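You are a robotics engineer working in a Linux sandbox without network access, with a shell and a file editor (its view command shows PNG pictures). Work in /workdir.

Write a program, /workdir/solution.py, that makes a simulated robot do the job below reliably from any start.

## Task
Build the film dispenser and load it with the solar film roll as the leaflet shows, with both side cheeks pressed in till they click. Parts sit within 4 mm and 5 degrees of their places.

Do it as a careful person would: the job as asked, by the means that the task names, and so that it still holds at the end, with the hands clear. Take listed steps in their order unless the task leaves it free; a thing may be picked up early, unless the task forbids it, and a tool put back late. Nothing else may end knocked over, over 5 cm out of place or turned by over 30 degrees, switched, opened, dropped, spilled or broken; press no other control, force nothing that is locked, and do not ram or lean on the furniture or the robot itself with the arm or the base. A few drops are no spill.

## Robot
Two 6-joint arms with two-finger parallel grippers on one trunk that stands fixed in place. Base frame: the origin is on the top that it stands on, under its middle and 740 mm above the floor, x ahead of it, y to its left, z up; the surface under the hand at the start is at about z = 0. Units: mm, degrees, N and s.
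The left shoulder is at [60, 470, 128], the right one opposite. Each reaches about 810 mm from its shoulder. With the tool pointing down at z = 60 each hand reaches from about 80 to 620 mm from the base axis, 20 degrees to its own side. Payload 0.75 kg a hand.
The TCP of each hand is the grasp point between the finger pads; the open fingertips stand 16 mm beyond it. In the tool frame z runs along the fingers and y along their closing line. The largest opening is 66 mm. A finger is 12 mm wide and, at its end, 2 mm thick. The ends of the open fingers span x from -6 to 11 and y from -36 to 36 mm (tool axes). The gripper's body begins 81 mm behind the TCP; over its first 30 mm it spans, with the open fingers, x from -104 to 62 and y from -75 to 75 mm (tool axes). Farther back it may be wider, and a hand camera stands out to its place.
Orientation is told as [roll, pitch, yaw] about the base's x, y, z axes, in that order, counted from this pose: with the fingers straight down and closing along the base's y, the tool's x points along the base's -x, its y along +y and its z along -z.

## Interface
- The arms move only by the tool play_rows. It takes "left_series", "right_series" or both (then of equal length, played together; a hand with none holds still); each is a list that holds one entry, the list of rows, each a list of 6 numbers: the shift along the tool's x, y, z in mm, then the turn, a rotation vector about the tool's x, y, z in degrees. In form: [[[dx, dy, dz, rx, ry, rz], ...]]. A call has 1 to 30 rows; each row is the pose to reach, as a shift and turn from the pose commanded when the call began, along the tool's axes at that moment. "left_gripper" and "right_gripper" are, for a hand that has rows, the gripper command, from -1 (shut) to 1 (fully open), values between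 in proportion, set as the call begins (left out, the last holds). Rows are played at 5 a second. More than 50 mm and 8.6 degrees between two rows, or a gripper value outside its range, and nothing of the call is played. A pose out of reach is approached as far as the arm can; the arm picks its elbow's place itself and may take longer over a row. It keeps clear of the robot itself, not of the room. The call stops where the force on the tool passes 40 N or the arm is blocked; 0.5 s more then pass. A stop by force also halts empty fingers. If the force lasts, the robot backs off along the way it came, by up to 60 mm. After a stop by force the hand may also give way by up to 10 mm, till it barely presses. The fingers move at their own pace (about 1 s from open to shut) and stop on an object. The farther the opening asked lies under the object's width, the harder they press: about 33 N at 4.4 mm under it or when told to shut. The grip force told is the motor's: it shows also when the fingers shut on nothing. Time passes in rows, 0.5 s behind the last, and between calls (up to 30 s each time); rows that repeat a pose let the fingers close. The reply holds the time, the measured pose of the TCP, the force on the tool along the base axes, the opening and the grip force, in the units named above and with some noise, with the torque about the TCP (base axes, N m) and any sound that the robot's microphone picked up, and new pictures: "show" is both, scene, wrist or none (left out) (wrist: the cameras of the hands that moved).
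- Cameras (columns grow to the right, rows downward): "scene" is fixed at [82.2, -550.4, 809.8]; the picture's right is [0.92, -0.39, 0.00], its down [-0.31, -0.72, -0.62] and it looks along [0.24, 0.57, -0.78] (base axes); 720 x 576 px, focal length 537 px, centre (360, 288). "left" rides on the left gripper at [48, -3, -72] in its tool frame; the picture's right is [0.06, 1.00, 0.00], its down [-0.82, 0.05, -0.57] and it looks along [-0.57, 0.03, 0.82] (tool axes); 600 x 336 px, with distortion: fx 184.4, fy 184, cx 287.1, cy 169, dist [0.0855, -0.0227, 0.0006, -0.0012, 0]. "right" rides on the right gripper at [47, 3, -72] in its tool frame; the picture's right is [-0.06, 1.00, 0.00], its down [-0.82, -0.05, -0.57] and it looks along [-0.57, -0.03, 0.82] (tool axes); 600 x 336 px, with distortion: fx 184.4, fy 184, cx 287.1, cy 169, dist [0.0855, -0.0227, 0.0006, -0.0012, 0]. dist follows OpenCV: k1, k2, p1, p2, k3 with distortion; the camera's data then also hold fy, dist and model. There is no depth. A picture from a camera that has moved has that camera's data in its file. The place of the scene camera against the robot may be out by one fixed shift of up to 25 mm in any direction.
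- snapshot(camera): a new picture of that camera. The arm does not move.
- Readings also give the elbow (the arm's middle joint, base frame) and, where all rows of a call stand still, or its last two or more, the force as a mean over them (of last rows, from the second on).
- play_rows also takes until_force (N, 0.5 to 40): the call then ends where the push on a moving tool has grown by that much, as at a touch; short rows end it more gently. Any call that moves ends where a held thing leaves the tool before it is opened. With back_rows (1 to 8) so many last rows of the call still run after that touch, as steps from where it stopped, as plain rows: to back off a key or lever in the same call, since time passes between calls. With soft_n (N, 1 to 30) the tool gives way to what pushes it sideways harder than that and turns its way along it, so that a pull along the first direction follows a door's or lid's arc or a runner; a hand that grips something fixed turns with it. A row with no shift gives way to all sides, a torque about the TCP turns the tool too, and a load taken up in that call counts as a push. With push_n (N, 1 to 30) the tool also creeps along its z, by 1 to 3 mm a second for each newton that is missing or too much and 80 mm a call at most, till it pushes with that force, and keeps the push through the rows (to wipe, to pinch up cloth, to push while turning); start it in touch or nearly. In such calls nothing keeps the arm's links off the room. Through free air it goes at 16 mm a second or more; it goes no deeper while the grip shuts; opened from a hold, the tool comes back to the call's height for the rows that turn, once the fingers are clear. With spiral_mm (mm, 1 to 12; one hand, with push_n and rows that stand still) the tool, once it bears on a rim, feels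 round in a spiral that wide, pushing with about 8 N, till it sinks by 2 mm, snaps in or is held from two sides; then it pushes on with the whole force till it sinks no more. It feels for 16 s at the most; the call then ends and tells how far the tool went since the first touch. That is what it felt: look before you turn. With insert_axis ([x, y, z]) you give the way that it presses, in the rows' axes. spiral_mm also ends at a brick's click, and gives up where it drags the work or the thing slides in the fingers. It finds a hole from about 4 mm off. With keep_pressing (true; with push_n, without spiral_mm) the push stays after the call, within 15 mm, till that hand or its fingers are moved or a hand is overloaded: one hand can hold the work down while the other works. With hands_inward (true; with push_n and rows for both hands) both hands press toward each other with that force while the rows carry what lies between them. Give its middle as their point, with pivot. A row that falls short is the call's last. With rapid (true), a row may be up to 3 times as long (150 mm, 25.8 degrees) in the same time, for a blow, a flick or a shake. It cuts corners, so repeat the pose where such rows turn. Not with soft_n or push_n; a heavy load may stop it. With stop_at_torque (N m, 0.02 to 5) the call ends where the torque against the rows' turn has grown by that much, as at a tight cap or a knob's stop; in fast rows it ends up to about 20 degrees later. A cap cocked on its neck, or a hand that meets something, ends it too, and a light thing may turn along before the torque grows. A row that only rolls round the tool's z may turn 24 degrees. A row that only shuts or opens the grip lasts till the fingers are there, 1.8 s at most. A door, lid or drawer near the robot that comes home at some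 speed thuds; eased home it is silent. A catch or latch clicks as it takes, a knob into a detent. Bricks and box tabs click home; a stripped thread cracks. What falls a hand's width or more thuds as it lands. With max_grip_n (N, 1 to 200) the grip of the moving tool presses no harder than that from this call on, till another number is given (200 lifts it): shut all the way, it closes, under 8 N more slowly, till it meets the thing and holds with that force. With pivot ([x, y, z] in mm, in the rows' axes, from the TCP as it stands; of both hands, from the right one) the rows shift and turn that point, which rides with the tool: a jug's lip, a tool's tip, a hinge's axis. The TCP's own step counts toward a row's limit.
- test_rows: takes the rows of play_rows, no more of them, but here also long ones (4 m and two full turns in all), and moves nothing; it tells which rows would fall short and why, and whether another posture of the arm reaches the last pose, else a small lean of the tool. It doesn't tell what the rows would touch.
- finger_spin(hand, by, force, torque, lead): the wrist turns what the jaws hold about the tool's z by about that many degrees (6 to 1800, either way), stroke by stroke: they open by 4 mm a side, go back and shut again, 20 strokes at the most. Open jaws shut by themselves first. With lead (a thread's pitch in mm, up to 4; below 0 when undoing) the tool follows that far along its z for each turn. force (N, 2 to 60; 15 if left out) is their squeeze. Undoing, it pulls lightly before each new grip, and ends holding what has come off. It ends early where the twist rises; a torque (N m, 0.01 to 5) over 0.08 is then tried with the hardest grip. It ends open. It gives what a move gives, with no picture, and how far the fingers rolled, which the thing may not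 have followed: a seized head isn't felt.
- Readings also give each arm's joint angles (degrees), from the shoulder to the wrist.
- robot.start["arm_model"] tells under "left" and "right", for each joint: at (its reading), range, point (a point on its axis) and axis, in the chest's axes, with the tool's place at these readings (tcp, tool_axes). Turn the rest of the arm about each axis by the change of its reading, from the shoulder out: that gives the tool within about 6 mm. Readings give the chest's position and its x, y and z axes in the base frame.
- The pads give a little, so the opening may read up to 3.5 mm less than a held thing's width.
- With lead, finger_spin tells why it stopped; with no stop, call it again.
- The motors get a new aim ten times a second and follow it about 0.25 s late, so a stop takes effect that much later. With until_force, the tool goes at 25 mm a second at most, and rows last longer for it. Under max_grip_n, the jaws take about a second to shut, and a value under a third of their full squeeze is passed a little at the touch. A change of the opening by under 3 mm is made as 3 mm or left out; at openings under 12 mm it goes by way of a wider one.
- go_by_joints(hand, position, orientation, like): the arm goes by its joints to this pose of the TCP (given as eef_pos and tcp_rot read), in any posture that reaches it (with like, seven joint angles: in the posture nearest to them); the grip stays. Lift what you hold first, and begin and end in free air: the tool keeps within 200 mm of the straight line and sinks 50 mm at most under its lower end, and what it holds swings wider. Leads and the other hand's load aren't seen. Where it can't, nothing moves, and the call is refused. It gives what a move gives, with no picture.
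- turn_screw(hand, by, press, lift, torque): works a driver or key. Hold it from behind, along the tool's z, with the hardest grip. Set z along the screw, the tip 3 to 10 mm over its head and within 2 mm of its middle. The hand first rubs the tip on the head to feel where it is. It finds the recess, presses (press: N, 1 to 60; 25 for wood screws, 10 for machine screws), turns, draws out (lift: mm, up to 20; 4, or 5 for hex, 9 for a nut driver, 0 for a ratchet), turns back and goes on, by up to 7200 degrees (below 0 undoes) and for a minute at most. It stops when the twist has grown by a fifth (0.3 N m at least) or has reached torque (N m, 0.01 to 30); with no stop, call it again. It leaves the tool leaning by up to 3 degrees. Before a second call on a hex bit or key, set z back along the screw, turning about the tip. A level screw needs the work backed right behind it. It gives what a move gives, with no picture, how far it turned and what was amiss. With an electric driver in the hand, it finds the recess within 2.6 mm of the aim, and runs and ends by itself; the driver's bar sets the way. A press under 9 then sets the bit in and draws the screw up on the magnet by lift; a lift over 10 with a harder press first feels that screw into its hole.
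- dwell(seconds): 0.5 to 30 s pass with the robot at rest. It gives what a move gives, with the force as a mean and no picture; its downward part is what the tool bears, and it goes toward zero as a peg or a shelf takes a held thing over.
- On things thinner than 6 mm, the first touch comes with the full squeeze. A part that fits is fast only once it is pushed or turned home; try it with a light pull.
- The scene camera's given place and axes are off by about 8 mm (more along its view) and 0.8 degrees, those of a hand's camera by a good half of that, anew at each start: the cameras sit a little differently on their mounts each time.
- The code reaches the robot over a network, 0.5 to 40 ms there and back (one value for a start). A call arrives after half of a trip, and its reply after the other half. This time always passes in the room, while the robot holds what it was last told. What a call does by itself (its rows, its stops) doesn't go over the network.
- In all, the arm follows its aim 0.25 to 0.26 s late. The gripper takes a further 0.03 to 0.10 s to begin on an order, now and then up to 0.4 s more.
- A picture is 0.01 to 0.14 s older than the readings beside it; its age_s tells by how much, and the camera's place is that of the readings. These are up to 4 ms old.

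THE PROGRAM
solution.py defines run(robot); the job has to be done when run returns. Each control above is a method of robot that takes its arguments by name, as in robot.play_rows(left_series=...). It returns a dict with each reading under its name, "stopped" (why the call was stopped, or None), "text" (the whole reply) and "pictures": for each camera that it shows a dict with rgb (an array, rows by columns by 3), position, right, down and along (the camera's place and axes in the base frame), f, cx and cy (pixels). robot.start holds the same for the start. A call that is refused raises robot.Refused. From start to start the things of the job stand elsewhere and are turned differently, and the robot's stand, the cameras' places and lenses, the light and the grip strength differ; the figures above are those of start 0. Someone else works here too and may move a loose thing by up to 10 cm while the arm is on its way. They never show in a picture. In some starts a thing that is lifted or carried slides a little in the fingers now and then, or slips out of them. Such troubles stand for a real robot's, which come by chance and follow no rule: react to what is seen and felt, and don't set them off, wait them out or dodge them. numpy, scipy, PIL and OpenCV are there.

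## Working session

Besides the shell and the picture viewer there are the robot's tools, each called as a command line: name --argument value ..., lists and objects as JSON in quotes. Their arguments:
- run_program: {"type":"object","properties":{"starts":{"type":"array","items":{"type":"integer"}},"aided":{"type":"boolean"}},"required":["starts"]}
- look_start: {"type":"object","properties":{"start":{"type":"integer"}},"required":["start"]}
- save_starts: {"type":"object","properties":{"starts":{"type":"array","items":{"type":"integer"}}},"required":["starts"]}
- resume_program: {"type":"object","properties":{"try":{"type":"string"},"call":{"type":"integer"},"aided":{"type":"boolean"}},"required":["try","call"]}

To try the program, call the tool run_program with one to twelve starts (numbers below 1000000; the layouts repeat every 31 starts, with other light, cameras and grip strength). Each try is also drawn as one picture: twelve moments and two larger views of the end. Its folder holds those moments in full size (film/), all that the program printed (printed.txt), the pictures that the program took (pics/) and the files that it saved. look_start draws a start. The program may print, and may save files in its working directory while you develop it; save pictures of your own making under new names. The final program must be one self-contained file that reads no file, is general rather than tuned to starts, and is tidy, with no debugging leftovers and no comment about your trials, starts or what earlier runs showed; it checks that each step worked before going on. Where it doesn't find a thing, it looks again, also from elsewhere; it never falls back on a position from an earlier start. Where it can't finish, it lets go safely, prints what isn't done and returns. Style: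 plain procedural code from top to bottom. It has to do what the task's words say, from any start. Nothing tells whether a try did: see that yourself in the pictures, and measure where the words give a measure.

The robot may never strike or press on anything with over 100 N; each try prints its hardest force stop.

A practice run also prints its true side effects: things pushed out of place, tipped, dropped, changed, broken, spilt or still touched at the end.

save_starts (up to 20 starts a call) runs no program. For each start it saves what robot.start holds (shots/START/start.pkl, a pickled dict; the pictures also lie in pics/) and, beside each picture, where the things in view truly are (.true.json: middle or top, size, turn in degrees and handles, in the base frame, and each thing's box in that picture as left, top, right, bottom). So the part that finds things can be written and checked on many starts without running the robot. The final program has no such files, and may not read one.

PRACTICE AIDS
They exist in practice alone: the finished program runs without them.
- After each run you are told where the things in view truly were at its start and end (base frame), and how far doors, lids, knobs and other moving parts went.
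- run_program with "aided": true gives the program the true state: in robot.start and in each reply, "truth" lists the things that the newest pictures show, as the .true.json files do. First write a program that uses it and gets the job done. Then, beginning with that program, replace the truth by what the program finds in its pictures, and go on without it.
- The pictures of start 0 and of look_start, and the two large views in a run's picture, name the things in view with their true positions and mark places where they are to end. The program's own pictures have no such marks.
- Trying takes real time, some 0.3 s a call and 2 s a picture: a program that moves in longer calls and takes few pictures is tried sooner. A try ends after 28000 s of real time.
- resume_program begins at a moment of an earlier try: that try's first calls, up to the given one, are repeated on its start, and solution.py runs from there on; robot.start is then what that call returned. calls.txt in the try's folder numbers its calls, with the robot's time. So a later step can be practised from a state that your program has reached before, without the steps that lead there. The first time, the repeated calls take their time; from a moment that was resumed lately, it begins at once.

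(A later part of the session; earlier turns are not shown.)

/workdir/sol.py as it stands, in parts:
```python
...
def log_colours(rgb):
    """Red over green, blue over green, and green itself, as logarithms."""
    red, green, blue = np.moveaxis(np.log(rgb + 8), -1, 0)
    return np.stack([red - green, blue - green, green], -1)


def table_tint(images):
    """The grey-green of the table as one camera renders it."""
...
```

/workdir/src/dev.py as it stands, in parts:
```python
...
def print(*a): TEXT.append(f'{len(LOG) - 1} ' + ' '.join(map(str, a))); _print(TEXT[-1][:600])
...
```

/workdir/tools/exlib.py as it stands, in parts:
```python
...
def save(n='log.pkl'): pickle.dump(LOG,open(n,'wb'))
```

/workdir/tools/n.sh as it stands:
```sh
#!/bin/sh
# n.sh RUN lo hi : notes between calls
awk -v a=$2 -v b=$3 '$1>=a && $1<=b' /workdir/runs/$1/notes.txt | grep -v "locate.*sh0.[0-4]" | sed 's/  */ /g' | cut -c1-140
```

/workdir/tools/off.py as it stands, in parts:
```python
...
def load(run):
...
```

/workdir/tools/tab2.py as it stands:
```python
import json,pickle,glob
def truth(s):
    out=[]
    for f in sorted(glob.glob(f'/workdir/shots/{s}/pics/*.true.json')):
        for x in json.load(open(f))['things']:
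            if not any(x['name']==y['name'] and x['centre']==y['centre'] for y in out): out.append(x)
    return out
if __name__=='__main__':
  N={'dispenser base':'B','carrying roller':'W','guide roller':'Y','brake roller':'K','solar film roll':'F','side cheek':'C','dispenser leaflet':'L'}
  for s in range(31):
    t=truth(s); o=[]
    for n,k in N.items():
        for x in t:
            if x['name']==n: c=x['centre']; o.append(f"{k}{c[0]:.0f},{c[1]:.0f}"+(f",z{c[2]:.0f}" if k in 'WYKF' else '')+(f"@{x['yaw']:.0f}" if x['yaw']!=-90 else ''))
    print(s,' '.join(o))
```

```bash
cd /workdir/tools; cat > t20.py <<'EOF'
# exposure of the hand cameras at saved starts
from off import *
import os
R=[]
for s in sorted(map(int,os.listdir('/workdir/shots'))):
    st=pickle.load(open(f'/workdir/shots/{s}/start.pkl','rb')); row=[s]
    for n in('left','right'):
        rgb=st['pictures'][n]['rgb']; im=cv2.GaussianBlur(rgb.astype('f4'),(0,0),.7); t=table_tint([im]); c=log_colours(im)
        m=(norm(c[...,:2]-t,axis=-1)<.04)&(c[...,2]>3.6); g=np.median(im[m][:,1])
        gray=rgb[...,1].astype('f4'); hp=gray-cv2.GaussianBlur(gray,(0,0),1.5); noise=1.48*np.median(abs(hp[m])); 
        sharp=np.percentile(abs(cv2.Laplacian(cv2.GaussianBlur(gray,(0,0),.6),-1)),99.5)/np.percentile(abs(cv2.Laplacian(cv2.GaussianBlur(gray,(0,0),2),-1)),99.5)
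        row+=[g,*t,noise,sharp,m.mean()]
    R.append(row)
R=np.array(R); np.save('/tmp/R.npy',R)
L,Rt=R[:,1:7],R[:,7:]
print('pct',np.percentile(np.r_[L,Rt],[0,5,50,95,100],axis=0))
def top(name,v): print(name,[(int(R[i,0]),round(v[i],2)) for i in np.argsort(-v)[:6]])
top('bright both',np.minimum(L[:,0],Rt[:,0])); top('bright one',np.maximum(L[:,0],Rt[:,0])); top('dark both',-np.maximum(L[:,0],Rt[:,0])); top('dark one',-np.minimum(L[:,0],Rt[:,0]))
top('warm',np.maximum(L[:,1]-L[:,2],Rt[:,1]-Rt[:,2])); top('cold',-np.minimum(L[:,1]-L[:,2],Rt[:,1]-Rt[:,2])); top('noise',np.maximum(L[:,3]/L[:,0],Rt[:,3]/Rt[:,0])*100); top('blur',-np.minimum(L[:,4],Rt[:,4]))
top('sum hi',np.maximum(L[:,1]+L[:,2],Rt[:,1]+Rt[:,2])); top('sum lo',-np.minimum(L[:,1]+L[:,2],Rt[:,1]+Rt[:,2]))
for r in '023_start54','022_start80':
    w,V=load(r)
    for n in 'left','right':
        im=cv2.GaussianBlur(w.log[0][2]['pictures'][n]['rgb'].astype('f4'),(0,0),.7); t=table_tint([im]); c=log_colours(im); m=(norm(c[...,:2]-t,axis=-1)<.04)&(c[...,2]>3.6); print(r,n,np.median(im[m][:,1]),t)
EOF
./py t20.py 2>&1 | sed 's/np.float64//g'
```

```text
pct [[ 97.    -0.19  -0.2    0.73   2.83   0.16]
 [116.85  -0.12  -0.15   0.84   3.09   0.19]
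 [140.87  -0.05  -0.09   1.31   4.56   0.25]
 [175.4    0.    -0.03   2.3    6.17   0.31]
 [197.15   0.05   0.03   2.46   7.05   0.34]]
bright both [(165, (184.84)), (147, (170.56)), (140, (169.67)), (148, (164.02)), (130, (163.4)), (134, (157.6))]
bright one [(181, (197.15)), (165, (195.2)), (113, (194.83)), (115, (194.17)), (5, (189.94)), (140, (189.68))]
dark both [(177, (-110.53)), (166, (-111.63)), (21, (-119.66)), (194, (-123.59)), (143, (-124.88)), (174, (-126.45))]
dark one [(15, (-97.0)), (177, (-103.37)), (25, (-104.12)), (128, (-108.07)), (129, (-109.8)), (166, (-110.9))]
warm [(169, (0.2)), (138, (0.2)), (105, (0.2)), (115, (0.19)), (175, (0.18)), (114, (0.18))]
cold [(119, (0.22)), (150, (0.15)), (10, (0.14)), (194, (0.13)), (13, (0.12)), (163, (0.11))]
noise [(163, (2.13)), (128, (2.07)), (178, (2.01)), (166, (1.88)), (15, (1.82)), (190, (1.79))]
blur [(160, (-2.83)), (129, (-2.84)), (198, (-2.84)), (157, (-2.86)), (151, (-2.87)), (120, (-2.88))]
sum hi [(145, (-0.08)), (168, (-0.09)), (26, (-0.09)), (124, (-0.09)), (152, (-0.09)), (105, (-0.09))]
sum lo [(139, (0.2)), (169, (0.2)), (150, (0.2)), (153, (0.2)), (143, (0.2)), (133, (0.19))]
023_start54 left 170.95009 [-0.   -0.15]
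023_start54 right 157.96758 [-0.02 -0.13]
022_start80 left 189.08792 [-0.02 -0.13]
022_start80 right 146.51685 [-0.02 -0.14]
```

run_program --starts '[165,147,140,181,113,115,177,166,169,119,163,129]' --aided true

```text
start 165: the program ran to its end; ended at 923 s after 396 calls; force stops 0; side effects: none; picture: runs/029_start165/film.png
truly, at the start (base frame, mm): dispenser base middle [328.0, -116.0, 12.0], turned 172.0 degrees; carrying roller middle [104.0, 244.0, 11.0], turned -113.0 degrees; guide roller middle [363.0, 250.0, 20.0], turned -90.0 degrees; brake roller middle [418.0, 250.0, 20.0], turned -90.0 degrees; carrying roller middle [528.0, 223.0, 11.0], turned -89.0 degrees; solar film roll middle [199.0, -334.0, 33.0], turned 167.0 degrees; side cheek middle [455.0, -325.0, 69.0], turned -90.0 degrees; side cheek middle [455.0, -395.0, 69.0], turned -90.0 degrees; dispenser leaflet middle [664.0, 33.0, 133.0], turned -91.0 degrees
truly, at the end (base frame, mm): dispenser base middle [328.0, -116.0, 12.0], turned 172.0 degrees; carrying roller middle [331.0, -96.0, 43.0], turned -8.0 degrees; guide roller middle [336.0, -60.0, 43.0], turned 172.0 degrees; brake roller middle [328.0, -119.0, 111.0], turned -8.0 degrees; carrying roller middle [326.0, -141.0, 43.0], turned -8.0 degrees; solar film roll middle [328.0, -119.0, 73.0], turned 172.0 degrees; side cheek middle [201.0, -101.0, 69.0], turned -8.0 degrees; side cheek middle [454.0, -136.0, 69.0], turned -8.0 degrees; roller wax tub middle [700.0, 480.0, 45.0], turned -72.0 degrees
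336 While fitting the brake roller: the left hand was stopped: stopped in row 7 (left hand): the held thing left the tool; the commanded pose is now the measured one.
396 The dispenser is built and loaded.
396 calls 397 pictures 117 cpu 129 time 923.1

start 147: the program ran to its end; ended at 885 s after 385 calls; force stops 0; side effects: none; picture: runs/029_start147/film.png
truly, at the start (base frame, mm): dispenser base middle [308.0, 116.0, 12.0], turned -85.0 degrees; carrying roller middle [12.0, 200.0, 11.0], turned -40.0 degrees; guide roller middle [263.0, 450.0, 20.0], turned -90.0 degrees; brake roller middle [318.0, 450.0, 20.0], turned -90.0 degrees; carrying roller middle [487.0, 508.0, 11.0], turned 95.0 degrees; solar film roll middle [195.0, -180.0, 36.0], turned -90.0 degrees; side cheek middle [355.0, -125.0, 69.0], turned -90.0 degrees; side cheek middle [355.0, -195.0, 69.0], turned -90.0 degrees; core plug box middle [610.0, -390.0, 26.0], turned -99.0 degrees; dispenser leaflet middle [557.0, 139.0, 133.0], turned -91.0 degrees; roller wax tub middle [600.0, 680.0, 45.0], turned -72.0 degrees
truly, at the end (base frame, mm): dispenser base middle [308.0, 116.0, 12.0], turned -85.0 degrees; carrying roller middle [333.0, 119.0, 43.0], turned 95.0 degrees; guide roller middle [251.0, 111.0, 43.0], turned 95.0 degrees; brake roller middle [310.0, 117.0, 111.0], turned 95.0 degrees; carrying roller middle [289.0, 115.0, 43.0], turned -85.0 degrees; solar film roll middle [311.0, 116.0, 74.0], turned -85.0 degrees; side cheek middle [299.0, 243.0, 69.0], turned -85.0 degrees; side cheek middle [322.0, -12.0, 69.0], turned -85.0 degrees; core plug box middle [610.0, -390.0, 26.0], turned -99.0 degrees; roller wax tub middle [600.0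, 680.0, 45.0], turned -72.0 degrees; dispenser leaflet middle [557.0, 139.0, 133.0], turned -91.0 degrees
385 The dispenser is built and loaded.
385 calls 386 pictures 113 cpu 124 time 885.4

start 140: the program ran to its end; ended at 1302 s after 534 calls; force stops 0; side effects: none; picture: runs/029_start140/film.png
truly, at the start (base frame, mm): dispenser base middle [321.0, -77.0, 12.0], turned -76.0 degrees; carrying roller middle [54.0, 219.0, 11.0], turned 78.0 degrees; guide roller middle [313.0, 250.0, 20.0], turned -90.0 degrees; brake roller middle [368.0, 250.0, 20.0], turned -90.0 degrees; carrying roller middle [423.0, 250.0, 20.0], turned -90.0 degrees; solar film roll middle [163.0, -346.0, 33.0], turned -7.0 degrees; side cheek middle [405.0, -325.0, 69.0], turned -90.0 degrees; side cheek middle [405.0, -395.0, 69.0], turned -90.0 degrees; core plug box middle [660.0, -590.0, 26.0], turned -99.0 degrees; dispenser leaflet middle [593.0, -87.0, 133.0], turned -88.0 degrees
truly, at the end (base frame, mm): dispenser base middle [321.0, -77.0, 12.0], turned -76.0 degrees; carrying roller middle [302.0, -81.0, 43.0], turned 104.0 degrees; guide roller middle [266.0, -90.0, 43.0], turned 104.0 degrees; brake roller middle [324.0, -77.0, 111.0], turned 104.0 degrees; carrying roller middle [346.0, -72.0, 43.0], turned 104.0 degrees; solar film roll middle [323.0, -74.0, 74.0], turned -76.0 degrees; side cheek middle [355.0, -200.0, 69.0], turned 104.0 degrees; side cheek middle [292.0, 48.0, 69.0], turned 104.0 degrees; roller wax tub middle [650.0, 480.0, 45.0], turned -72.0 degrees; core plug box middle [660.0, -590.0, 26.0], turned -99.0 degrees
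199 While fitting the carrying roller: the carrying roller is not where it was.
319 While fitting the film roll: something is in the way of the right hand.
344 While fitting the film roll: something is in the way of the right hand.
368 While fitting the film roll: something is in the way of the right hand.
418 While fitting the film roll: the film roll was not seen to sit in its seat.
534 The dispenser is built and loaded.
534 calls 535 pictures 147 cpu 170 time 1302.2

start 181: the program ran to its end; ended at 952 s after 438 calls; force stops 0; side effects: none; picture: runs/029_start181/film.png
truly, at the start (base frame, mm): dispenser base middle [326.0, -50.0, 12.0], turned 4.0 degrees; carrying roller middle [61.0, 205.0, 11.0], turned 48.0 degrees; guide roller middle [313.0, 300.0, 20.0], turned -90.0 degrees; brake roller middle [368.0, 300.0, 20.0], turned -90.0 degrees; carrying roller middle [493.0, 352.0, 11.0], turned 105.0 degrees; solar film roll middle [432.0, -439.0, 27.0], turned 7.0 degrees; side cheek middle [405.0, -275.0, 69.0], turned -90.0 degrees; side cheek middle [405.0, -345.0, 69.0], turned -90.0 degrees; dispenser leaflet middle [613.0, -25.0, 133.0], turned -90.0 degrees
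truly, at the end (base frame, mm): dispenser base middle [326.0, -51.0, 12.0], turned 4.0 degrees; carrying roller middle [324.0, -26.0, 43.0], turned 4.0 degrees; guide roller middle [331.0, -107.0, 43.0], turned -176.0 degrees; brake roller middle [326.0, -48.0, 111.0], turned -176.0 degrees; carrying roller middle [328.0, -71.0, 43.0], turned 4.0 degrees; solar film roll middle [326.0, -48.0, 74.0], turned 4.0 degrees; side cheek middle [198.0, -57.0, 69.0], turned -176.0 degrees; side cheek middle [454.0, -39.0, 69.0], turned -176.0 degrees; roller wax tub middle [650.0, 530.0, 45.0], turned -72.0 degrees; core plug box middle [660.0, -540.0, 26.0], turned -99.0 degrees
438 The dispenser is built and loaded.
438 calls 439 pictures 129 cpu 147 time 951.9

start 113: the program ran to its end; ended at 943 s after 414 calls; force stops 0; side effects: none; picture: runs/029_start113/film.png
truly, at the start (base frame, mm): dispenser base middle [338.0, -128.0, 12.0], turned -86.0 degrees; carrying roller middle [71.0, 222.0, 11.0], turned 74.0 degrees; guide roller middle [174.0, -164.0, 11.0], turned 94.0 degrees; brake roller middle [368.0, 200.0, 20.0], turned -90.0 degrees; carrying roller middle [423.0, 200.0, 20.0], turned -90.0 degrees; solar film roll middle [245.0, -430.0, 36.0], turned -90.0 degrees; side cheek middle [405.0, -375.0, 69.0], turned -90.0 degrees; side cheek middle [405.0, -445.0, 69.0], turned -90.0 degrees; dispenser leaflet middle [595.0, -57.0, 133.0], turned -83.0 degrees
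truly, at the end (base frame, mm): dispenser base middle [338.0, -128.0, 12.0], turned -86.0 degrees; carrying roller middle [318.0, -128.0, 43.0], turned 94.0 degrees; guide roller middle [281.0, -133.0, 43.0], turned -86.0 degrees; brake roller middle [341.0, -126.0, 111.0], turned -86.0 degrees; carrying roller middle [363.0, -128.0, 43.0], turned -86.0 degrees; solar film roll middle [340.0, -129.0, 73.0], turned 94.0 degrees; side cheek middle [350.0, -256.0, 69.0], turned 94.0 degrees; side cheek middle [331.0, 0.0, 69.0], turned -86.0 degrees; roller wax tub middle [650.0, 430.0, 45.0], turned -72.0 degrees
414 The dispenser is built and loaded.
414 calls 415 pictures 117 cpu 133 time 943.3

start 115: the program ran to its end; ended at 1137 s after 499 calls; force stops 0; side effects: none; picture: runs/029_start115/film.png
truly, at the start (base frame, mm): dispenser base middle [256.0, -196.0, 12.0], turned -173.0 degrees; carrying roller middle [129.0, 153.0, 11.0], turned 99.0 degrees; guide roller middle [313.0, 200.0, 20.0], turned -90.0 degrees; brake roller middle [368.0, 200.0, 20.0], turned -90.0 degrees; carrying roller middle [423.0, 200.0, 20.0], turned -90.0 degrees; solar film roll middle [292.0, -586.0, 27.0], turned 179.0 degrees; side cheek middle [405.0, -375.0, 69.0], turned -90.0 degrees; side cheek middle [405.0, -445.0, 69.0], turned -90.0 degrees; dispenser leaflet middle [606.0, -159.0, 133.0], turned -86.0 degrees
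truly, at the end (base frame, mm): dispenser base middle [256.0, -196.0, 12.0], turned -173.0 degrees; carrying roller middle [260.0, -220.0, 43.0], turned 7.0 degrees; guide roller middle [251.0, -139.0, 43.0], turned 6.0 degrees; brake roller middle [256.0, -199.0, 111.0], turned -173.0 degrees; carrying roller middle [255.0, -176.0, 43.0], turned 7.0 degrees; solar film roll middle [256.0, -198.0, 74.0], turned 7.0 degrees; side cheek middle [129.0, -213.0, 69.0], turned 7.0 degrees; side cheek middle [383.0, -184.0, 69.0], turned 7.0 degrees; roller wax tub middle [650.0, 430.0, 45.0], turned -72.0 degrees; core plug box middle [660.0, -640.0, 26.0], turned -99.0 degrees; dispenser leaflet middle [606.0, -159.0, 133.0], turned -86.0 degrees
277 While fitting the carrying roller: something is in the way of the left hand.
307 While fitting the carrying roller: something is in the way of the left hand.
499 The dispenser is built and loaded.
499 calls 500 pictures 143 cpu 152 time 1137.4

start 177: the program ran to its end; ended at 932 s after 412 calls; force stops 0; side effects: none; picture: runs/029_start177/film.png
truly, at the start (base frame, mm): dispenser base middle [256.0, -196.0, 12.0], turned -174.0 degrees; carrying roller middle [129.0, 153.0, 11.0], turned 99.0 degrees; guide roller middle [313.0, 200.0, 20.0], turned -90.0 degrees; brake roller middle [368.0, 200.0, 20.0], turned -90.0 degrees; carrying roller middle [423.0, 200.0, 20.0], turned -90.0 degrees; solar film roll middle [292.0, -586.0, 27.0], turned 179.0 degrees; side cheek middle [405.0, -375.0, 69.0], turned -90.0 degrees; side cheek middle [405.0, -445.0, 69.0], turned -90.0 degrees; dispenser leaflet middle [606.0, -159.0, 133.0], turned -86.0 degrees
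truly, at the end (base frame, mm): dispenser base middle [256.0, -196.0, 12.0], turned -174.0 degrees; carrying roller middle [259.0, -221.0, 43.0], turned 6.0 degrees; guide roller middle [250.0, -139.0, 43.0], turned 6.0 degrees; brake roller middle [255.0, -199.0, 111.0], turned -173.0 degrees; carrying roller middle [253.0, -176.0, 43.0], turned 6.0 degrees; solar film roll middle [256.0, -198.0, 73.0], turned 6.0 degrees; side cheek middle [129.0, -213.0, 69.0], turned 7.0 degrees; side cheek middle [383.0, -184.0, 69.0], turned -174.0 degrees; roller wax tub middle [650.0, 430.0, 45.0], turned -72.0 degrees; core plug box middle [660.0, -640.0, 26.0], turned -99.0 degrees; dispenser leaflet middle [606.0, -159.0, 133.0], turned -86.0 degrees
412 The dispenser is built and loaded.
412 calls 413 pictures 117 cpu 123 time 932.1

start 166: the program ran to its end; ended at 862 s after 369 calls; force stops 0; side effects: none; picture: runs/029_start166/film.png
truly, at the start (base frame, mm): dispenser base middle [234.0, -96.0, 12.0], turned 173.0 degrees; carrying roller middle [100.0, 174.0, 11.0], turned -84.0 degrees; guide roller middle [313.0, 200.0, 20.0], turned -90.0 degrees; brake roller middle [368.0, 200.0, 20.0], turned -90.0 degrees; carrying roller middle [423.0, 200.0, 20.0], turned -90.0 degrees; solar film roll middle [301.0, -284.0, 27.0], turned 8.0 degrees; side cheek middle [405.0, -375.0, 69.0], turned -90.0 degrees; side cheek middle [405.0, -445.0, 69.0], turned -90.0 degrees; dispenser leaflet middle [555.0, -55.0, 133.0], turned -91.0 degrees
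truly, at the end (base frame, mm): dispenser base middle [234.0, -96.0, 12.0], turned 173.0 degrees; carrying roller middle [230.0, -120.0, 43.0], turned -7.0 degrees; guide roller middle [240.0, -39.0, 43.0], turned 173.0 degrees; brake roller middle [232.0, -98.0, 112.0], turned 173.0 degrees; carrying roller middle [237.0, -77.0, 43.0], turned -7.0 degrees; solar film roll middle [234.0, -98.0, 74.0], turned 173.0 degrees; side cheek middle [361.0, -114.0, 69.0], turned -7.0 degrees; side cheek middle [107.0, -83.0, 69.0], turned -7.0 degrees; roller wax tub middle [650.0, 430.0, 45.0], turned -72.0 degrees; core plug box middle [660.0, -640.0, 26.0], turned -99.0 degrees
369 The dispenser is built and loaded.
369 calls 370 pictures 109 cpu 108 time 861.8

start 169: the program ran to its end; ended at 901 s after 386 calls; force stops 0; side effects: none; picture: runs/029_start169/film.png
truly, at the start (base frame, mm): dispenser base middle [241.0, -30.0, 12.0], turned 87.0 degrees; carrying roller middle [258.0, 300.0, 20.0], turned -90.0 degrees; guide roller middle [314.0, 398.0, 20.0], turned -93.0 degrees; brake roller middle [368.0, 300.0, 20.0], turned -90.0 degrees; carrying roller middle [523.0, 336.0, 16.0], turned -134.0 degrees; solar film roll middle [172.0, -314.0, 34.0], turned -24.0 degrees; side cheek middle [405.0, -275.0, 69.0], turned -90.0 degrees; side cheek middle [405.0, -345.0, 69.0], turned -90.0 degrees; dispenser leaflet middle [589.0, -16.0, 133.0], turned -84.0 degrees
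truly, at the end (base frame, mm): dispenser base middle [241.0, -30.0, 12.0], turned 87.0 degrees; carrying roller middle [261.0, -30.0, 43.0], turned 87.0 degrees; guide roller middle [298.0, -34.0, 43.0], turned 87.0 degrees; brake roller middle [238.0, -32.0, 111.0], turned 87.0 degrees; carrying roller middle [216.0, -31.0, 43.0], turned 87.0 degrees; solar film roll middle [239.0, -30.0, 73.0], turned -93.0 degrees; side cheek middle [244.0, 98.0, 69.0], turned -93.0 degrees; side cheek middle [233.0, -158.0, 69.0], turned -93.0 degrees; roller wax tub middle [650.0, 530.0, 45.0], turned -72.0 degrees; core plug box middle [660.0, -540.0, 26.0], turned -99.0 degrees
386 The dispenser is built and loaded.
386 calls 387 pictures 111 cpu 129 time 901.2

start 119: the program ran to its end; ended at 1005 s after 454 calls; force stops 0; side effects: none; picture: runs/029_start119/film.png
truly, at the start (base frame, mm): dispenser base middle [326.0, -50.0, 12.0], turned 4.0 degrees; guide roller middle [313.0, 300.0, 20.0], turned -90.0 degrees; brake roller middle [368.0, 300.0, 20.0], turned -90.0 degrees; carrying roller middle [493.0, 352.0, 11.0], turned 105.0 degrees; solar film roll middle [432.0, -439.0, 27.0], turned 7.0 degrees; side cheek middle [405.0, -275.0, 69.0], turned -90.0 degrees; side cheek middle [405.0, -345.0, 69.0], turned -90.0 degrees; dispenser leaflet middle [613.0, -25.0, 133.0], turned -90.0 degrees
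truly, at the end (base frame, mm): dispenser base middle [326.0, -50.0, 12.0], turned 4.0 degrees; carrying roller middle [324.0, -25.0, 43.0], turned 4.0 degrees; guide roller middle [331.0, -107.0, 43.0], turned -176.0 degrees; brake roller middle [327.0, -48.0, 111.0], turned -176.0 degrees; carrying roller middle [327.0, -71.0, 43.0], turned 4.0 degrees; solar film roll middle [327.0, -48.0, 73.0], turned 4.0 degrees; side cheek middle [454.0, -39.0, 69.0], turned -176.0 degrees; roller wax tub middle [650.0, 530.0, 45.0], turned -72.0 degrees; core plug box middle [660.0, -540.0, 26.0], turned -99.0 degrees
399 While fitting the brake roller: the left hand was stopped: stopped in row 11 (left hand): the held thing left the tool; the commanded pose is now the measured one.
454 The dispenser is built and loaded.
454 calls 455 pictures 135 cpu 150 time 1005.2

start 163: the program ran to its end; ended at 928 s after 410 calls; force stops 0; side effects: none; picture: runs/029_start163/film.png
truly, at the start (base frame, mm): dispenser base middle [331.0, -12.0, 12.0], turned -93.0 degrees; carrying roller middle [113.0, 101.0, 11.0], turned -93.0 degrees; guide roller middle [313.0, 300.0, 20.0], turned -90.0 degrees; brake roller middle [500.0, 301.0, 17.0], turned 0.0 degrees; carrying roller middle [471.0, 116.0, 11.0], turned 85.0 degrees; solar film roll middle [40.0, -211.0, 27.0], turned -81.0 degrees; side cheek middle [405.0, -275.0, 69.0], turned -90.0 degrees; side cheek middle [405.0, -345.0, 69.0], turned -90.0 degrees; dispenser leaflet middle [621.0, 2.0, 133.0], turned -89.0 degrees
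truly, at the end (base frame, mm): dispenser base middle [331.0, -12.0, 12.0], turned -93.0 degrees; carrying roller middle [357.0, -13.0, 43.0], turned -93.0 degrees; guide roller middle [274.0, -10.0, 43.0], turned 87.0 degrees; brake roller middle [334.0, -11.0, 111.0], turned -93.0 degrees; carrying roller middle [311.0, -10.0, 43.0], turned 87.0 degrees; solar film roll middle [334.0, -14.0, 73.0], turned -93.0 degrees; side cheek middle [327.0, -140.0, 69.0], turned 87.0 degrees; side cheek middle [341.0, 115.0, 69.0], turned -93.0 degrees; roller wax tub middle [650.0, 530.0, 45.0], turned -72.0 degrees; core plug box middle [660.0, -540.0, 26.0], turned -99.0 degrees
210 While fitting the carrying roller: the carrying roller is not where it was.
410 The dispenser is built and loaded.
410 calls 411 pictures 119 cpu 127 time 927.9

start 129: the program ran to its end; ended at 1006 s after 421 calls; force stops 0; side effects: none; picture: runs/029_start129/film.png
truly, at the start (base frame, mm): dispenser base middle [363.0, -102.0, 12.0], turned -84.0 degrees; carrying roller middle [184.0, 156.0, 11.0], turned 93.0 degrees; guide roller middle [363.0, 250.0, 20.0], turned -90.0 degrees; brake roller middle [418.0, 250.0, 20.0], turned -90.0 degrees; carrying roller middle [547.0, 282.0, 11.0], turned 101.0 degrees; solar film roll middle [126.0, -153.0, 27.0], turned 108.0 degrees; side cheek middle [455.0, -325.0, 69.0], turned -90.0 degrees; side cheek middle [455.0, -395.0, 69.0], turned -90.0 degrees; dispenser leaflet middle [664.0, -103.0, 133.0], turned -92.0 degrees
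truly, at the end (base frame, mm): dispenser base middle [363.0, -102.0, 12.0], turned -84.0 degrees; carrying roller middle [388.0, -101.0, 43.0], turned -84.0 degrees; guide roller middle [307.0, -109.0, 43.0], turned 96.0 degrees; brake roller middle [366.0, -100.0, 111.0], turned -84.0 degrees; carrying roller middle [343.0, -104.0, 43.0], turned 96.0 degrees; solar film roll middle [366.0, -102.0, 73.0], turned -84.0 degrees; side cheek middle [351.0, 25.0, 69.0], turned -83.0 degrees; side cheek middle [380.0, -229.0, 69.0], turned 97.0 degrees; roller wax tub middle [700.0, 480.0, 45.0], turned -72.0 degrees
157 While fitting the carrying roller: the carrying roller is not where it was.
421 The dispenser is built and loaded.
421 calls 422 pictures 119 cpu 134 time 1005.5
```

```bash
cd /workdir/tools; ./n.sh 029_start140 280 500 | cut -c1-130; echo ------; ./n.sh 029_start115 240 345 | cut -c1-130
```

```text
 282 part 0.0 0.0 0.0 -0.0 0.0 0.0 n172 b0 sh0.92 sup0.79 sd 1.1 0.1 0.5
 282 base -0.1 -0.0 0.0 -0.1 0.0 0.0 n442 b0 sh0.81 sup0.73 sd 1.0 0.2 0.4
 282 miss 0.3 6.0 -1.6 0.8 0.4 0.3
 288 part -0.1 -0.0 0.1 -0.0 0.0 0.0 n172 b0 sh0.92 sup0.85 sd 1.1 0.1 0.6
 288 base -0.1 -0.1 0.2 -0.1 0.1 0.1 n398 b0 sh0.80 sup0.53 sd 1.0 0.4 0.6
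 288 miss 0.1 0.4 1.1 -0.2 -0.0 -0.1
 294 part -0.2 -0.0 0.0 0.0 -0.0 0.0 n167 b0 sh0.98 sup0.98 sd 0.9 0.1 0.5
 294 base -0.1 0.0 -0.0 -0.0 0.0 0.0 n369 b0 sh0.81 sup0.69 sd 0.9 0.1 0.2
 294 miss 0.1 -0.0 0.4 0.0 0.5 0.2
 295 entry 2.8 0.5 29.5 0.1 0.1 0.3
 296 entry 3.6 -0.6 22.0 0.1 -2.8 0.2
 297 entry -2.2 -0.3 21.8 -0.0 -2.9 0.2
 298 entry -2.5 -0.2 16.2 0.0 -0.3 0.1
 299 entry -0.6 -0.4 1.5 0.0 0.0 0.0
 299 in -0.6 0.5 1.6 
 304 part 0.1 0.0 0.0 0.0 0.0 -0.0 n192 b0 sh0.99 sup0.95 sd 0.9 0.1 0.4
 304 base 0.1 -0.0 0.0 -0.0 0.0 0.0 n623 b0 sh0.82 sup0.78 sd 0.5 0.1 0.2
 304 seated -0.6 0.0 0.2 0.4 0.2 0.1
 309 PLAN film roll right 18 lean/slide/roll 25 0 0 
 313 above 0.1 -0.6 -1.2 0.0 0.1 1.2 n62 b1 sh0.86 sup0.85 sd 3.0 0.1 0.8
 316 above 0.0 0.0 0.0 0.0 0.0 0.0 n0 b0.0 sh0.00 sup0.00 sd 5.0 8.0 2.0
319 While fitting the film roll: something is in the way of the right hand.
 332 locate film roll 172.0 -345.4 35.0 -3.4 0.1 174.4 n242 b0 sh0.80 sup0.78 sd 0.7 0.7 0.9
 332 locate film roll 172.0 -345.4 35.1 -3.6 0.4 174.3 n244 b0 sh0.81 sup0.79 sd 0.7 0.7 0.9
 333 PLAN film roll right 34 lean/slide/roll 10 0 6 
 337 above 0.0 0.8 -1.4 -0.0 -0.1 0.4 n74 b0 sh0.91 sup0.84 sd 2.7 0.2 0.9
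 341 above 0.0 0.0 0.0 0.0 0.0 0.0 n0 b0.0 sh0.00 sup0.00 sd 5.0 8.0 2.0
344 While fitting the film roll: something is in the way of the right hand.
 357 locate film roll 172.0 -345.4 35.0 -4.2 0.3 173.9 n257 b0 sh0.86 sup0.84 sd 0.8 0.7 0.8
 357 locate film roll 171.8 -345.4 35.1 -4.5 0.5 174.0 n264 b0 sh0.88 sup0.86 sd 0.8 0.7 0.8
 358 PLAN film roll right 50 lean/slide/roll 20 0 0 
 362 above 1.4 0.9 -1.8 0.0 -0.1 0.7 n71 b0 sh0.92 sup0.84 sd 3.1 0.1 0.8
 365 above 0.0 0.0 0.0 0.0 0.0 0.0 n0 b0.0 sh0.00 sup0.00 sd 5.0 8.0 2.0
368 While fitting the film roll: something is in the way of the right hand.
 379 locate film roll 171.8 -346.1 33.9 -3.4 0.1 174.1 n242 b0 sh0.84 sup0.84 sd 0.8 0.7 1.0
 379 locate film roll 171.7 -346.2 34.1 -3.5 0.4 174.1 n248 b0 sh0.86 sup0.86 sd 0.8 0.7 1.0
 380 PLAN film roll right 71 lean/slide/roll 30 0 0 
 384 above 0.0 0.0 0.0 0.0 0.0 0.0 n0 b0.0 sh0.00 sup0.00 sd 5.0 8.0 2.0
 387 above 0.0 0.0 0.0 0.0 0.0 0.0 n0 b0.0 sh0.00 sup0.00 sd 5.0 8.0 2.0
 390 above 0.0 0.0 0.0 0.0 0.0 0.0 n0 b0.0 sh0.00 sup0.00 sd 5.0 8.0 2.0
 391 shut 53.0 -0.1 -0.9 0.6 -0.2 0.1 -0.2
 397 part 0.2 0.7 0.1 -0.0 0.1 0.1 n49 b0.0 sh0.78 sup0.81 sd 1.2 1.3 1.5
 397 base -0.1 -0.2 0.5 0.1 0.0 0.0 n189 b0.0 sh0.85 sup0.58 sd 1.3 1.2 1.2
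 397 miss 0.8 -0.2 -2.3 0.6 1.6 -0.2
 400 part -0.1 0.4 -0.2 -0.0 0.1 0.2 n46 b0.0 sh0.79 sup0.80 sd 1.0 1.2 1.6
 400 base -0.1 0.1 0.4 0.1 0.0 0.0 n167 b0.0 sh0.88 sup0.59 sd 1.2 1.1 1.2
 400 miss -0.4 1.3 -3.8 -0.0 0.2 0.7
 406 part -0.1 0.2 0.0 0.0 0.0 0.1 n43 b0.0 sh0.75 sup0.74 sd 1.0 1.3 1.6
 406 base 0.0 0.1 0.4 0.1 0.0 0.0 n166 b0.0 sh0.86 sup0.49 sd 1.2 1.1 1.2
 406 miss 0.9 0.7 -1.6 0.2 0.0 0.2
 410 down 0.2 0.7 9.6 
 412 down -0.0 0.4 9.5 
 413 in -0.1 1.2 0.2 
 418 part 0.1 -2.7 -1.3 0.0 0.5 -1.2 n82 b9 sh0.51 sup0.58 sd 1.5 0.4 1.0
 418 base -0.0 -0.0 -0.1 -0.0 0.1 0.0 n303 b0 sh0.73 sup0.69 sd 0.6 0.2 0.4
 418 seated -4.0 -4.1 -3.7 0.2 1.3 -1.5
418 While fitting the film roll: the film roll was not seen to sit in its seat.
 430 locate film roll 355.3 -100.0 42.7 -0.3 0.2 104.3 n106 b17 sh0.75 sup0.11 sd 2.4 1.7 2.7
 430 locate film roll 333.6 -70.4 66.6 1.9 1.9 -74.6 n242 b0 sh0.83 sup0.67 sd 1.4 1.1 1.8
 430 locate film roll 333.4 -70.1 66.5 1.4 1.8 -74.7 n233 b0 sh0.80 sup0.62 sd 1.5 1.1 1.8
 432 PLAN film roll left -970 lean/slide/roll 25 0 -6 
 436 above -0.6 -4.8 1.8 -0.0 -0.2 -0.1 n84 b0 sh0.71 sup0.33 sd 3.1 0.2 1.0
 442 above 0.0 0.0 0.0 0.0 0.0 0.0 n0 b0.0 sh0.00 sup0.00 sd 5.0 8.0 2.0
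 445 above 0.0 0.0 0.0 0.0 0.0 0.0 n0 b0.0 sh0.00 sup0.00 sd 5.0 8.0 2.0
 446 shut 50.4 -1.6 3.7 -3.6 -0.4 -0.3 -0.0
 453 part 0.1 0.3 1.3 0.0 0.4 0.2 n59 b0.0 sh0.78 sup0.79 sd 1.4 1.0 1.2
 453 base 0.2 0.5 0.5 -0.2 0.1 0.0 n346 b0.0 sh0.92 sup0.81 sd 1.2 1.1 1.1
 453 miss 5.0 1.5 7.8 0.5 -0.3 0.5
 459 part 0.3 0.1 -0.2 0.0 0.4 0.3 n60 b0.0 sh0.80 sup0.77 sd 1.4 1.0 1.3
 459 base 0.0 -0.2 -0.1 -0.2 0.0 0.0 n326 b0.0 sh0.91 sup0.75 sd 1.2 1.1 1.1
 459 miss 0.4 0.1 -0.2 0.1 -0.2 0.7
 462 part -0.0 -0.1 0.3 0.0 0.1 0.0 n50 b0.0 sh0.71 sup0.75 sd 1.2 1.2 1.5
 462 base 0.1 -0.1 -0.0 -0.2 0.0 0.0 n279 b0.0 sh0.89 sup0.70 sd 1.1 1.1 1.1
 462 miss -1.4 -0.8 -1.4 -0.2 1.2 -0.0
 468 part 0.1 0.3 0.7 -0.0 0.6 -0.1 n49 b0.0 sh0.78 sup0.80 sd 1.2 1.2 1.7
 468 base -0.0 -0.2 -0.1 -0.2 0.0 0.0 n279 b0.0 sh0.89 sup0.67 sd 1.2 1.1 1.1
 468 miss -0.6 0.7 0.9 -0.0 1.0 0.1
 474 part -0.6 0.4 -0.2 -0.0 -0.1 -0.1 n52 b0.0 sh0.85 sup0.87 sd 1.2 1.3 1.7
 474 base 0.2 -0.3 -0.2 -0.2 -0.0 -0.0 n277 b0.0 sh0.88 sup0.65 sd 1.1 1.1 1.1
 474 miss 1.1 1.8 -0.5 -0.0 0.1 0.1
 478 down 0.1 -0.5 13.7 
 482 down -0.0 -0.3 9.6 
 483 in 2.5 -0.3 3.3 
 488 part -1.4 -0.0 -0.2 -0.0 -0.3 0.0 n125 b0 sh0.72 sup0.63 sd 1.0 0.1 0.8
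 488 base 0.3 0.0 -0.2 -0.0 0.0 -0.0 n389 b0 sh0.82 sup0.81 sd 0.6 0.2 0.4
 488 seated 1.5 0.5 -3.4 0.1 0.9 1.2
 492 PLAN brake roller left 18 lean/slide/roll 25 0 0 
 495 above 0.1 0.7 -0.3 0.0 0.1 -0.1 n101 b0 sh0.87 sup0.84 sd 2.9 0.2 1.5
 498 above 0.6 0.3 -0.2 0.0 0.1 -0.0 n101 b0 sh0.83 sup0.81 sd 3.3 0.2 1.3
------
 247 part 0.1 -0.0 0.1 -0.0 0.0 -0.0 n206 b5 sh0.88 sup0.73 sd 0.9 0.1 0.4
 247 base -0.0 0.0 0.1 0.0 0.1 0.0 n416 b0 sh0.80 sup0.81 sd 0.8 0.1 0.4
 247 miss 2.6 -0.2 -7.0 -0.6 0.2 -0.2
 253 part 0.0 0.0 0.1 -0.0 0.0 -0.0 n198 b2 sh0.82 sup0.83 sd 1.0 0.1 0.4
 253 base -0.1 0.0 0.1 0.1 0.1 -0.0 n423 b0 sh0.80 sup0.80 sd 0.9 0.1 0.5
 253 miss 0.3 3.2 2.5 0.1 -0.2 -0.2
 259 part 0.0 0.0 0.1 -0.0 0.0 -0.0 n170 b2 sh0.74 sup0.65 sd 1.0 0.1 0.5
 259 base -0.1 0.0 0.1 0.1 0.1 -0.0 n373 b0 sh0.75 sup0.73 sd 1.0 0.1 0.6
 259 miss 1.2 -2.2 0.2 -0.7 -0.3 -0.1
 265 part -0.9 0.0 -0.0 -0.0 -0.0 0.0 n164 b0 sh0.92 sup0.87 sd 0.8 0.1 0.4
 265 base -0.2 -0.0 0.1 0.0 0.0 0.0 n315 b0 sh0.78 sup0.78 sd 0.7 0.1 0.6
 265 miss -0.2 2.8 3.3 0.3 0.0 -0.2
 271 part -0.1 0.0 0.1 -0.0 0.0 -0.0 n134 b0 sh0.78 sup0.79 sd 0.9 0.1 0.4
 271 base -0.1 -0.0 0.2 0.0 0.0 0.0 n293 b0 sh0.73 sup0.73 sd 0.7 0.1 0.5
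 271 miss 0.1 0.2 -0.1 0.0 -0.0 -0.1
 272 entry 2.4 -0.2 27.6 -0.1 -0.0 -0.1
 273 entry 2.5 0.2 27.8 0.2 -2.7 -0.2
 274 entry -1.1 1.9 28.8 0.5 -2.9 -0.2
 275 entry -1.3 1.1 16.7 0.2 -0.0 0.0
277 While fitting the carrying roller: something is in the way of the left hand.
 289 part -0.3 -0.0 0.1 -0.0 -0.0 -0.0 n153 b0 sh0.85 sup0.69 sd 1.0 0.1 0.4
 289 base -0.3 0.0 0.1 0.1 0.0 0.0 n362 b0 sh0.78 sup0.77 sd 0.9 0.1 0.4
 289 miss -0.2 4.2 -2.1 -0.7 -0.1 -0.2
 295 part -0.1 -0.0 0.1 -0.0 0.0 0.0 n146 b0 sh0.82 sup0.85 sd 1.0 0.1 0.4
 295 base -0.2 0.0 0.1 0.1 0.0 -0.0 n357 b0 sh0.78 sup0.73 sd 1.0 0.1 0.4
 295 miss -0.0 -0.4 -0.4 0.0 -0.3 -0.1
 301 part 0.0 0.0 0.1 -0.0 0.0 -0.0 n142 b0 sh0.91 sup0.65 sd 1.0 0.1 0.5
 301 base 0.0 0.0 0.1 0.0 -0.0 0.0 n240 b0 sh0.81 sup0.81 sd 0.8 0.1 0.6
 301 miss -0.7 1.0 -1.1 -0.1 0.1 -0.0
 302 entry 0.8 0.3 26.2 -0.2 -0.1 0.2
 303 entry 1.0 -0.7 24.1 -0.3 -2.9 0.1
 304 entry -2.4 1.1 24.7 -0.2 -2.8 0.2
 305 entry -1.7 2.1 17.8 -0.0 0.2 -0.2
307 While fitting the carrying roller: something is in the way of the left hand.
 318 part -0.0 -0.0 0.1 -0.0 0.0 -0.0 n182 b0 sh0.89 sup0.73 sd 0.9 0.1 0.5
 318 base -0.1 0.0 0.1 0.1 0.0 0.0 n391 b1 sh0.78 sup0.75 sd 0.9 0.1 0.6
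 318 miss -0.3 8.1 2.2 -0.3 0.0 -0.3
 324 part -0.1 -0.0 0.0 -0.0 -0.0 0.0 n168 b0 sh0.84 sup0.71 sd 1.0 0.2 0.6
 324 base -0.1 0.0 0.0 0.1 0.0 -0.0 n393 b1 sh0.78 sup0.75 sd 1.0 0.1 0.7
 324 miss 0.1 0.7 0.1 0.1 0.2 0.4
 330 part 0.0 -0.0 -0.0 -0.0 -0.0 -0.0 n155 b0 sh0.93 sup0.91 sd 0.8 0.1 0.3
 330 base -0.0 0.0 0.0 -0.0 -0.0 -0.0 n365 b1 sh0.85 sup0.83 sd 0.6 0.1 0.2
 330 miss 0.0 2.1 2.0 0.9 0.1 0.1
 336 part 0.0 0.0 0.0 -0.0 0.0 -0.0 n150 b0 sh0.92 sup0.87 sd 0.7 0.1 0.3
 336 base -0.0 -0.0 0.0 -0.0 0.0 -0.0 n353 b0 sh0.85 sup0.82 sd 0.6 0.1 0.2
 336 miss -0.6 -2.8 -1.4 -0.4 0.2 0.2
 342 part 0.0 -0.0 -0.0 -0.0 0.0 0.0 n152 b0 sh0.92 sup0.91 sd 0.8 0.1 0.3
 342 base 0.1 0.0 0.0 -0.0 0.0 -0.0 n365 b0 sh0.86 sup0.83 sd 0.6 0.1 0.2
 342 miss -0.4 2.1 1.0 0.4 0.2 -0.1
```

```bash
cd /workdir/tools; cat tr.py v.py; ./py tr.py 029_start140 313 321 r;  ./py tr.py 029_start140 341 345 r; ./py tr.py 029_start140 386 392 r; ./py v.py 029_start140 3 0.9 313 316 337 341 387 390
```

```text
# tr.py RUN lo hi arm : trace of the calibrated tool pose per call
from off import *
w,V=load(sys.argv[1]); a=w.arms[sys.argv[4]=='r']
for i in range(int(sys.argv[2]),int(sys.argv[3])+1):
    n,kw,r,_=w.log[i]; read(w,r); k=[x for x in kw if 'series' in x][0]; T=tool_pose(a)
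    print(i,k[0],len(kw[k][0]),f"t{r['time']:.0f}",'last row',np.round(kw[k][0][-1][:3],1),'at',T[:3,3].round(1),'z',T[:3,2].round(2),'q',a.q.round(),'F',np.round(r[a.name+'_wrist_force']),f'w{a.width:.0f}',r['stopped'] or '',*[l for l in r['text'].splitlines() if l.startswith('heard')])
# v.py RUN cols scale call.. : the views with the outlines that the program expected
from off import *
w,V=load(sys.argv[1]); ims=[]
for v in by_call(V,*map(int,sys.argv[4:])):
    restore(w,v); items=[(t.shape,t.pose,scenery(w,t)) for t in w.things if t.pose is not None and t is not w.leaflet]
    ims.append(draw(v,items,float(sys.argv[3])))
mosaic(ims,int(sys.argv[2]))
313 r 1 t792 last row [-0. -0.  0.] at [ 168.8 -346.   106.2] z [-0.38  0.04 -0.93] q [  32.  -20.  138.   14.   81. -146.] F [-0.  1. -0.] w66 
314 r 7 t794 last row [-0. -0.  0.] at [ 168.8 -346.   106.3] z [-0.38  0.04 -0.93] q [  32.  -20.  138.   14.   81. -146.] F [-0.  0.  1.] w66 
315 r 5 t796 last row [13.3 -0.8 26. ] at [ 170.  -345.8   78. ] z [-0.38  0.03 -0.92] q [  32.  -16.  141.   14.   74. -149.] F [-0.  0. -0.] w66 
316 r 1 t796 last row [-0. -0.  0.] at [ 170.  -345.8   78. ] z [-0.38  0.03 -0.92] q [  32.  -16.  141.   14.   74. -149.] F [ 0.  0. -0.] w66 
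317 r 7 t798 last row [ 9.7 -0.2 18.8] at [ 171.1 -345.9   56.6] z [-0.38  0.03 -0.92] q [  32.  -13.  143.   14.   69. -150.] F [-0.  0. -1.] w66 
318 r 7 t799 last row [ 9.8 -0.1 19.1] at [ 171.9 -346.1   48.4] z [-0.38  0.02 -0.92] q [  32.  -11.  143.   14.   67. -150.] F [1. 0. 3.] w66 
319 r 6 t800 last row [1.7 0.  3.7] at [ 169.5 -347.3   49.5] z [-0.39  0.02 -0.92] q [  32.  -11.  143.   14.   68. -150.] F [ 2.  2. -3.] w66 
320 r 11 t803 last row [-12.1   1.5 -86.4] at [ 195.1 -349.1  131.9] z [-0.41  0.01 -0.91] q [  29.  -17.  130.   12.   88. -149.] F [ 3.  1. -1.] w66 
321 r 18 t807 last row [  62.8   42.1 -143. ] at [ 312.1 -396.7  233.9] z [-0.14  0.06 -0.99] q [ 13. -14. 104.   5.  97. -63.] F [-3. -0. -3.] w66 
341 r 1 t863 last row [ 0.  0. -0.] at [ 171.2 -341.    77.5] z [-0.14 -0.09 -0.99] q [  47.  -21.  143.    2.   68. -129.] F [-1.  0. -2.] w66 
342 r 7 t865 last row [ 4.4 -0.6 20.7] at [ 172.  -343.3   56.8] z [-0.14 -0.1  -0.99] q [  46.  -19.  145.    2.   63. -129.] F [-1. -1. -1.] w66 
343 r 7 t866 last row [ 4.2 -0.3 20.9] at [ 172.2 -343.3   52.1] z [-0.14 -0.09 -0.99] q [  46.  -18.  146.    2.   62. -129.] F [-1.  0.  2.] w66 
344 r 7 t867 last row [0.7 0.1 4. ] at [ 170.4 -344.9   53.7] z [-0.15 -0.1  -0.98] q [  46.  -18.  145.    3.   63. -130.] F [ 0. -0.  3.] w66 
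345 r 11 t870 last row [ -7.7   2.8 -92.2] at [ 181.1 -335.9  143.5] z [-0.17 -0.11 -0.98] q [  45.  -24.  131.    2.   84. -129.] F [3. 2. 1.] w66 
386 r 5 t990 last row [14.9 -0.6 24. ] at [ 171.3 -345.3   78.5] z [-0.46  0.04 -0.89] q [  30.  -13.  139.   16.   77. -151.] F [0. 0. 1.] w66 
387 r 1 t990 last row [ 0. -0.  0.] at [ 171.4 -345.3   78.4] z [-0.46  0.04 -0.89] q [  30.  -12.  139.   16.   77. -151.] F [-0. -0.  1.] w66 
388 r 7 t992 last row [11.4 -0.2 17.9] at [ 171.7 -345.4   57.3] z [-0.46  0.05 -0.88] q [  29.   -9.  141.   16.   72. -153.] F [0. 1. 1.] w66 
389 r 7 t994 last row [11.3  0.2 18.3] at [ 172.4 -345.4   35.4] z [-0.46  0.04 -0.89] q [  30.   -5.  143.   17.   67. -155.] F [ 1.  1. -1.] w66 
390 r 1 t995 last row [0. 0. 0.] at [ 172.4 -345.4   35.4] z [-0.46  0.04 -0.89] q [  30.   -5.  143.   17.   67. -155.] F [ 1. -0. -1.] w66 
391 r 7 t997 last row [0. 0. 0.] at [ 172.4 -345.3   35.4] z [-0.46  0.04 -0.89] q [  30.   -5.  143.   17.   67. -155.] F [1. 1. 0.] w53 
392 r 11 t1000 last row [-35.3   0.  -60.5] at [ 171.8 -346.4  104.4] z [-0.46  0.04 -0.89] q [  30.  -16.  136.   15.   83. -150.] F [-2. -2. -4.] w53 
```

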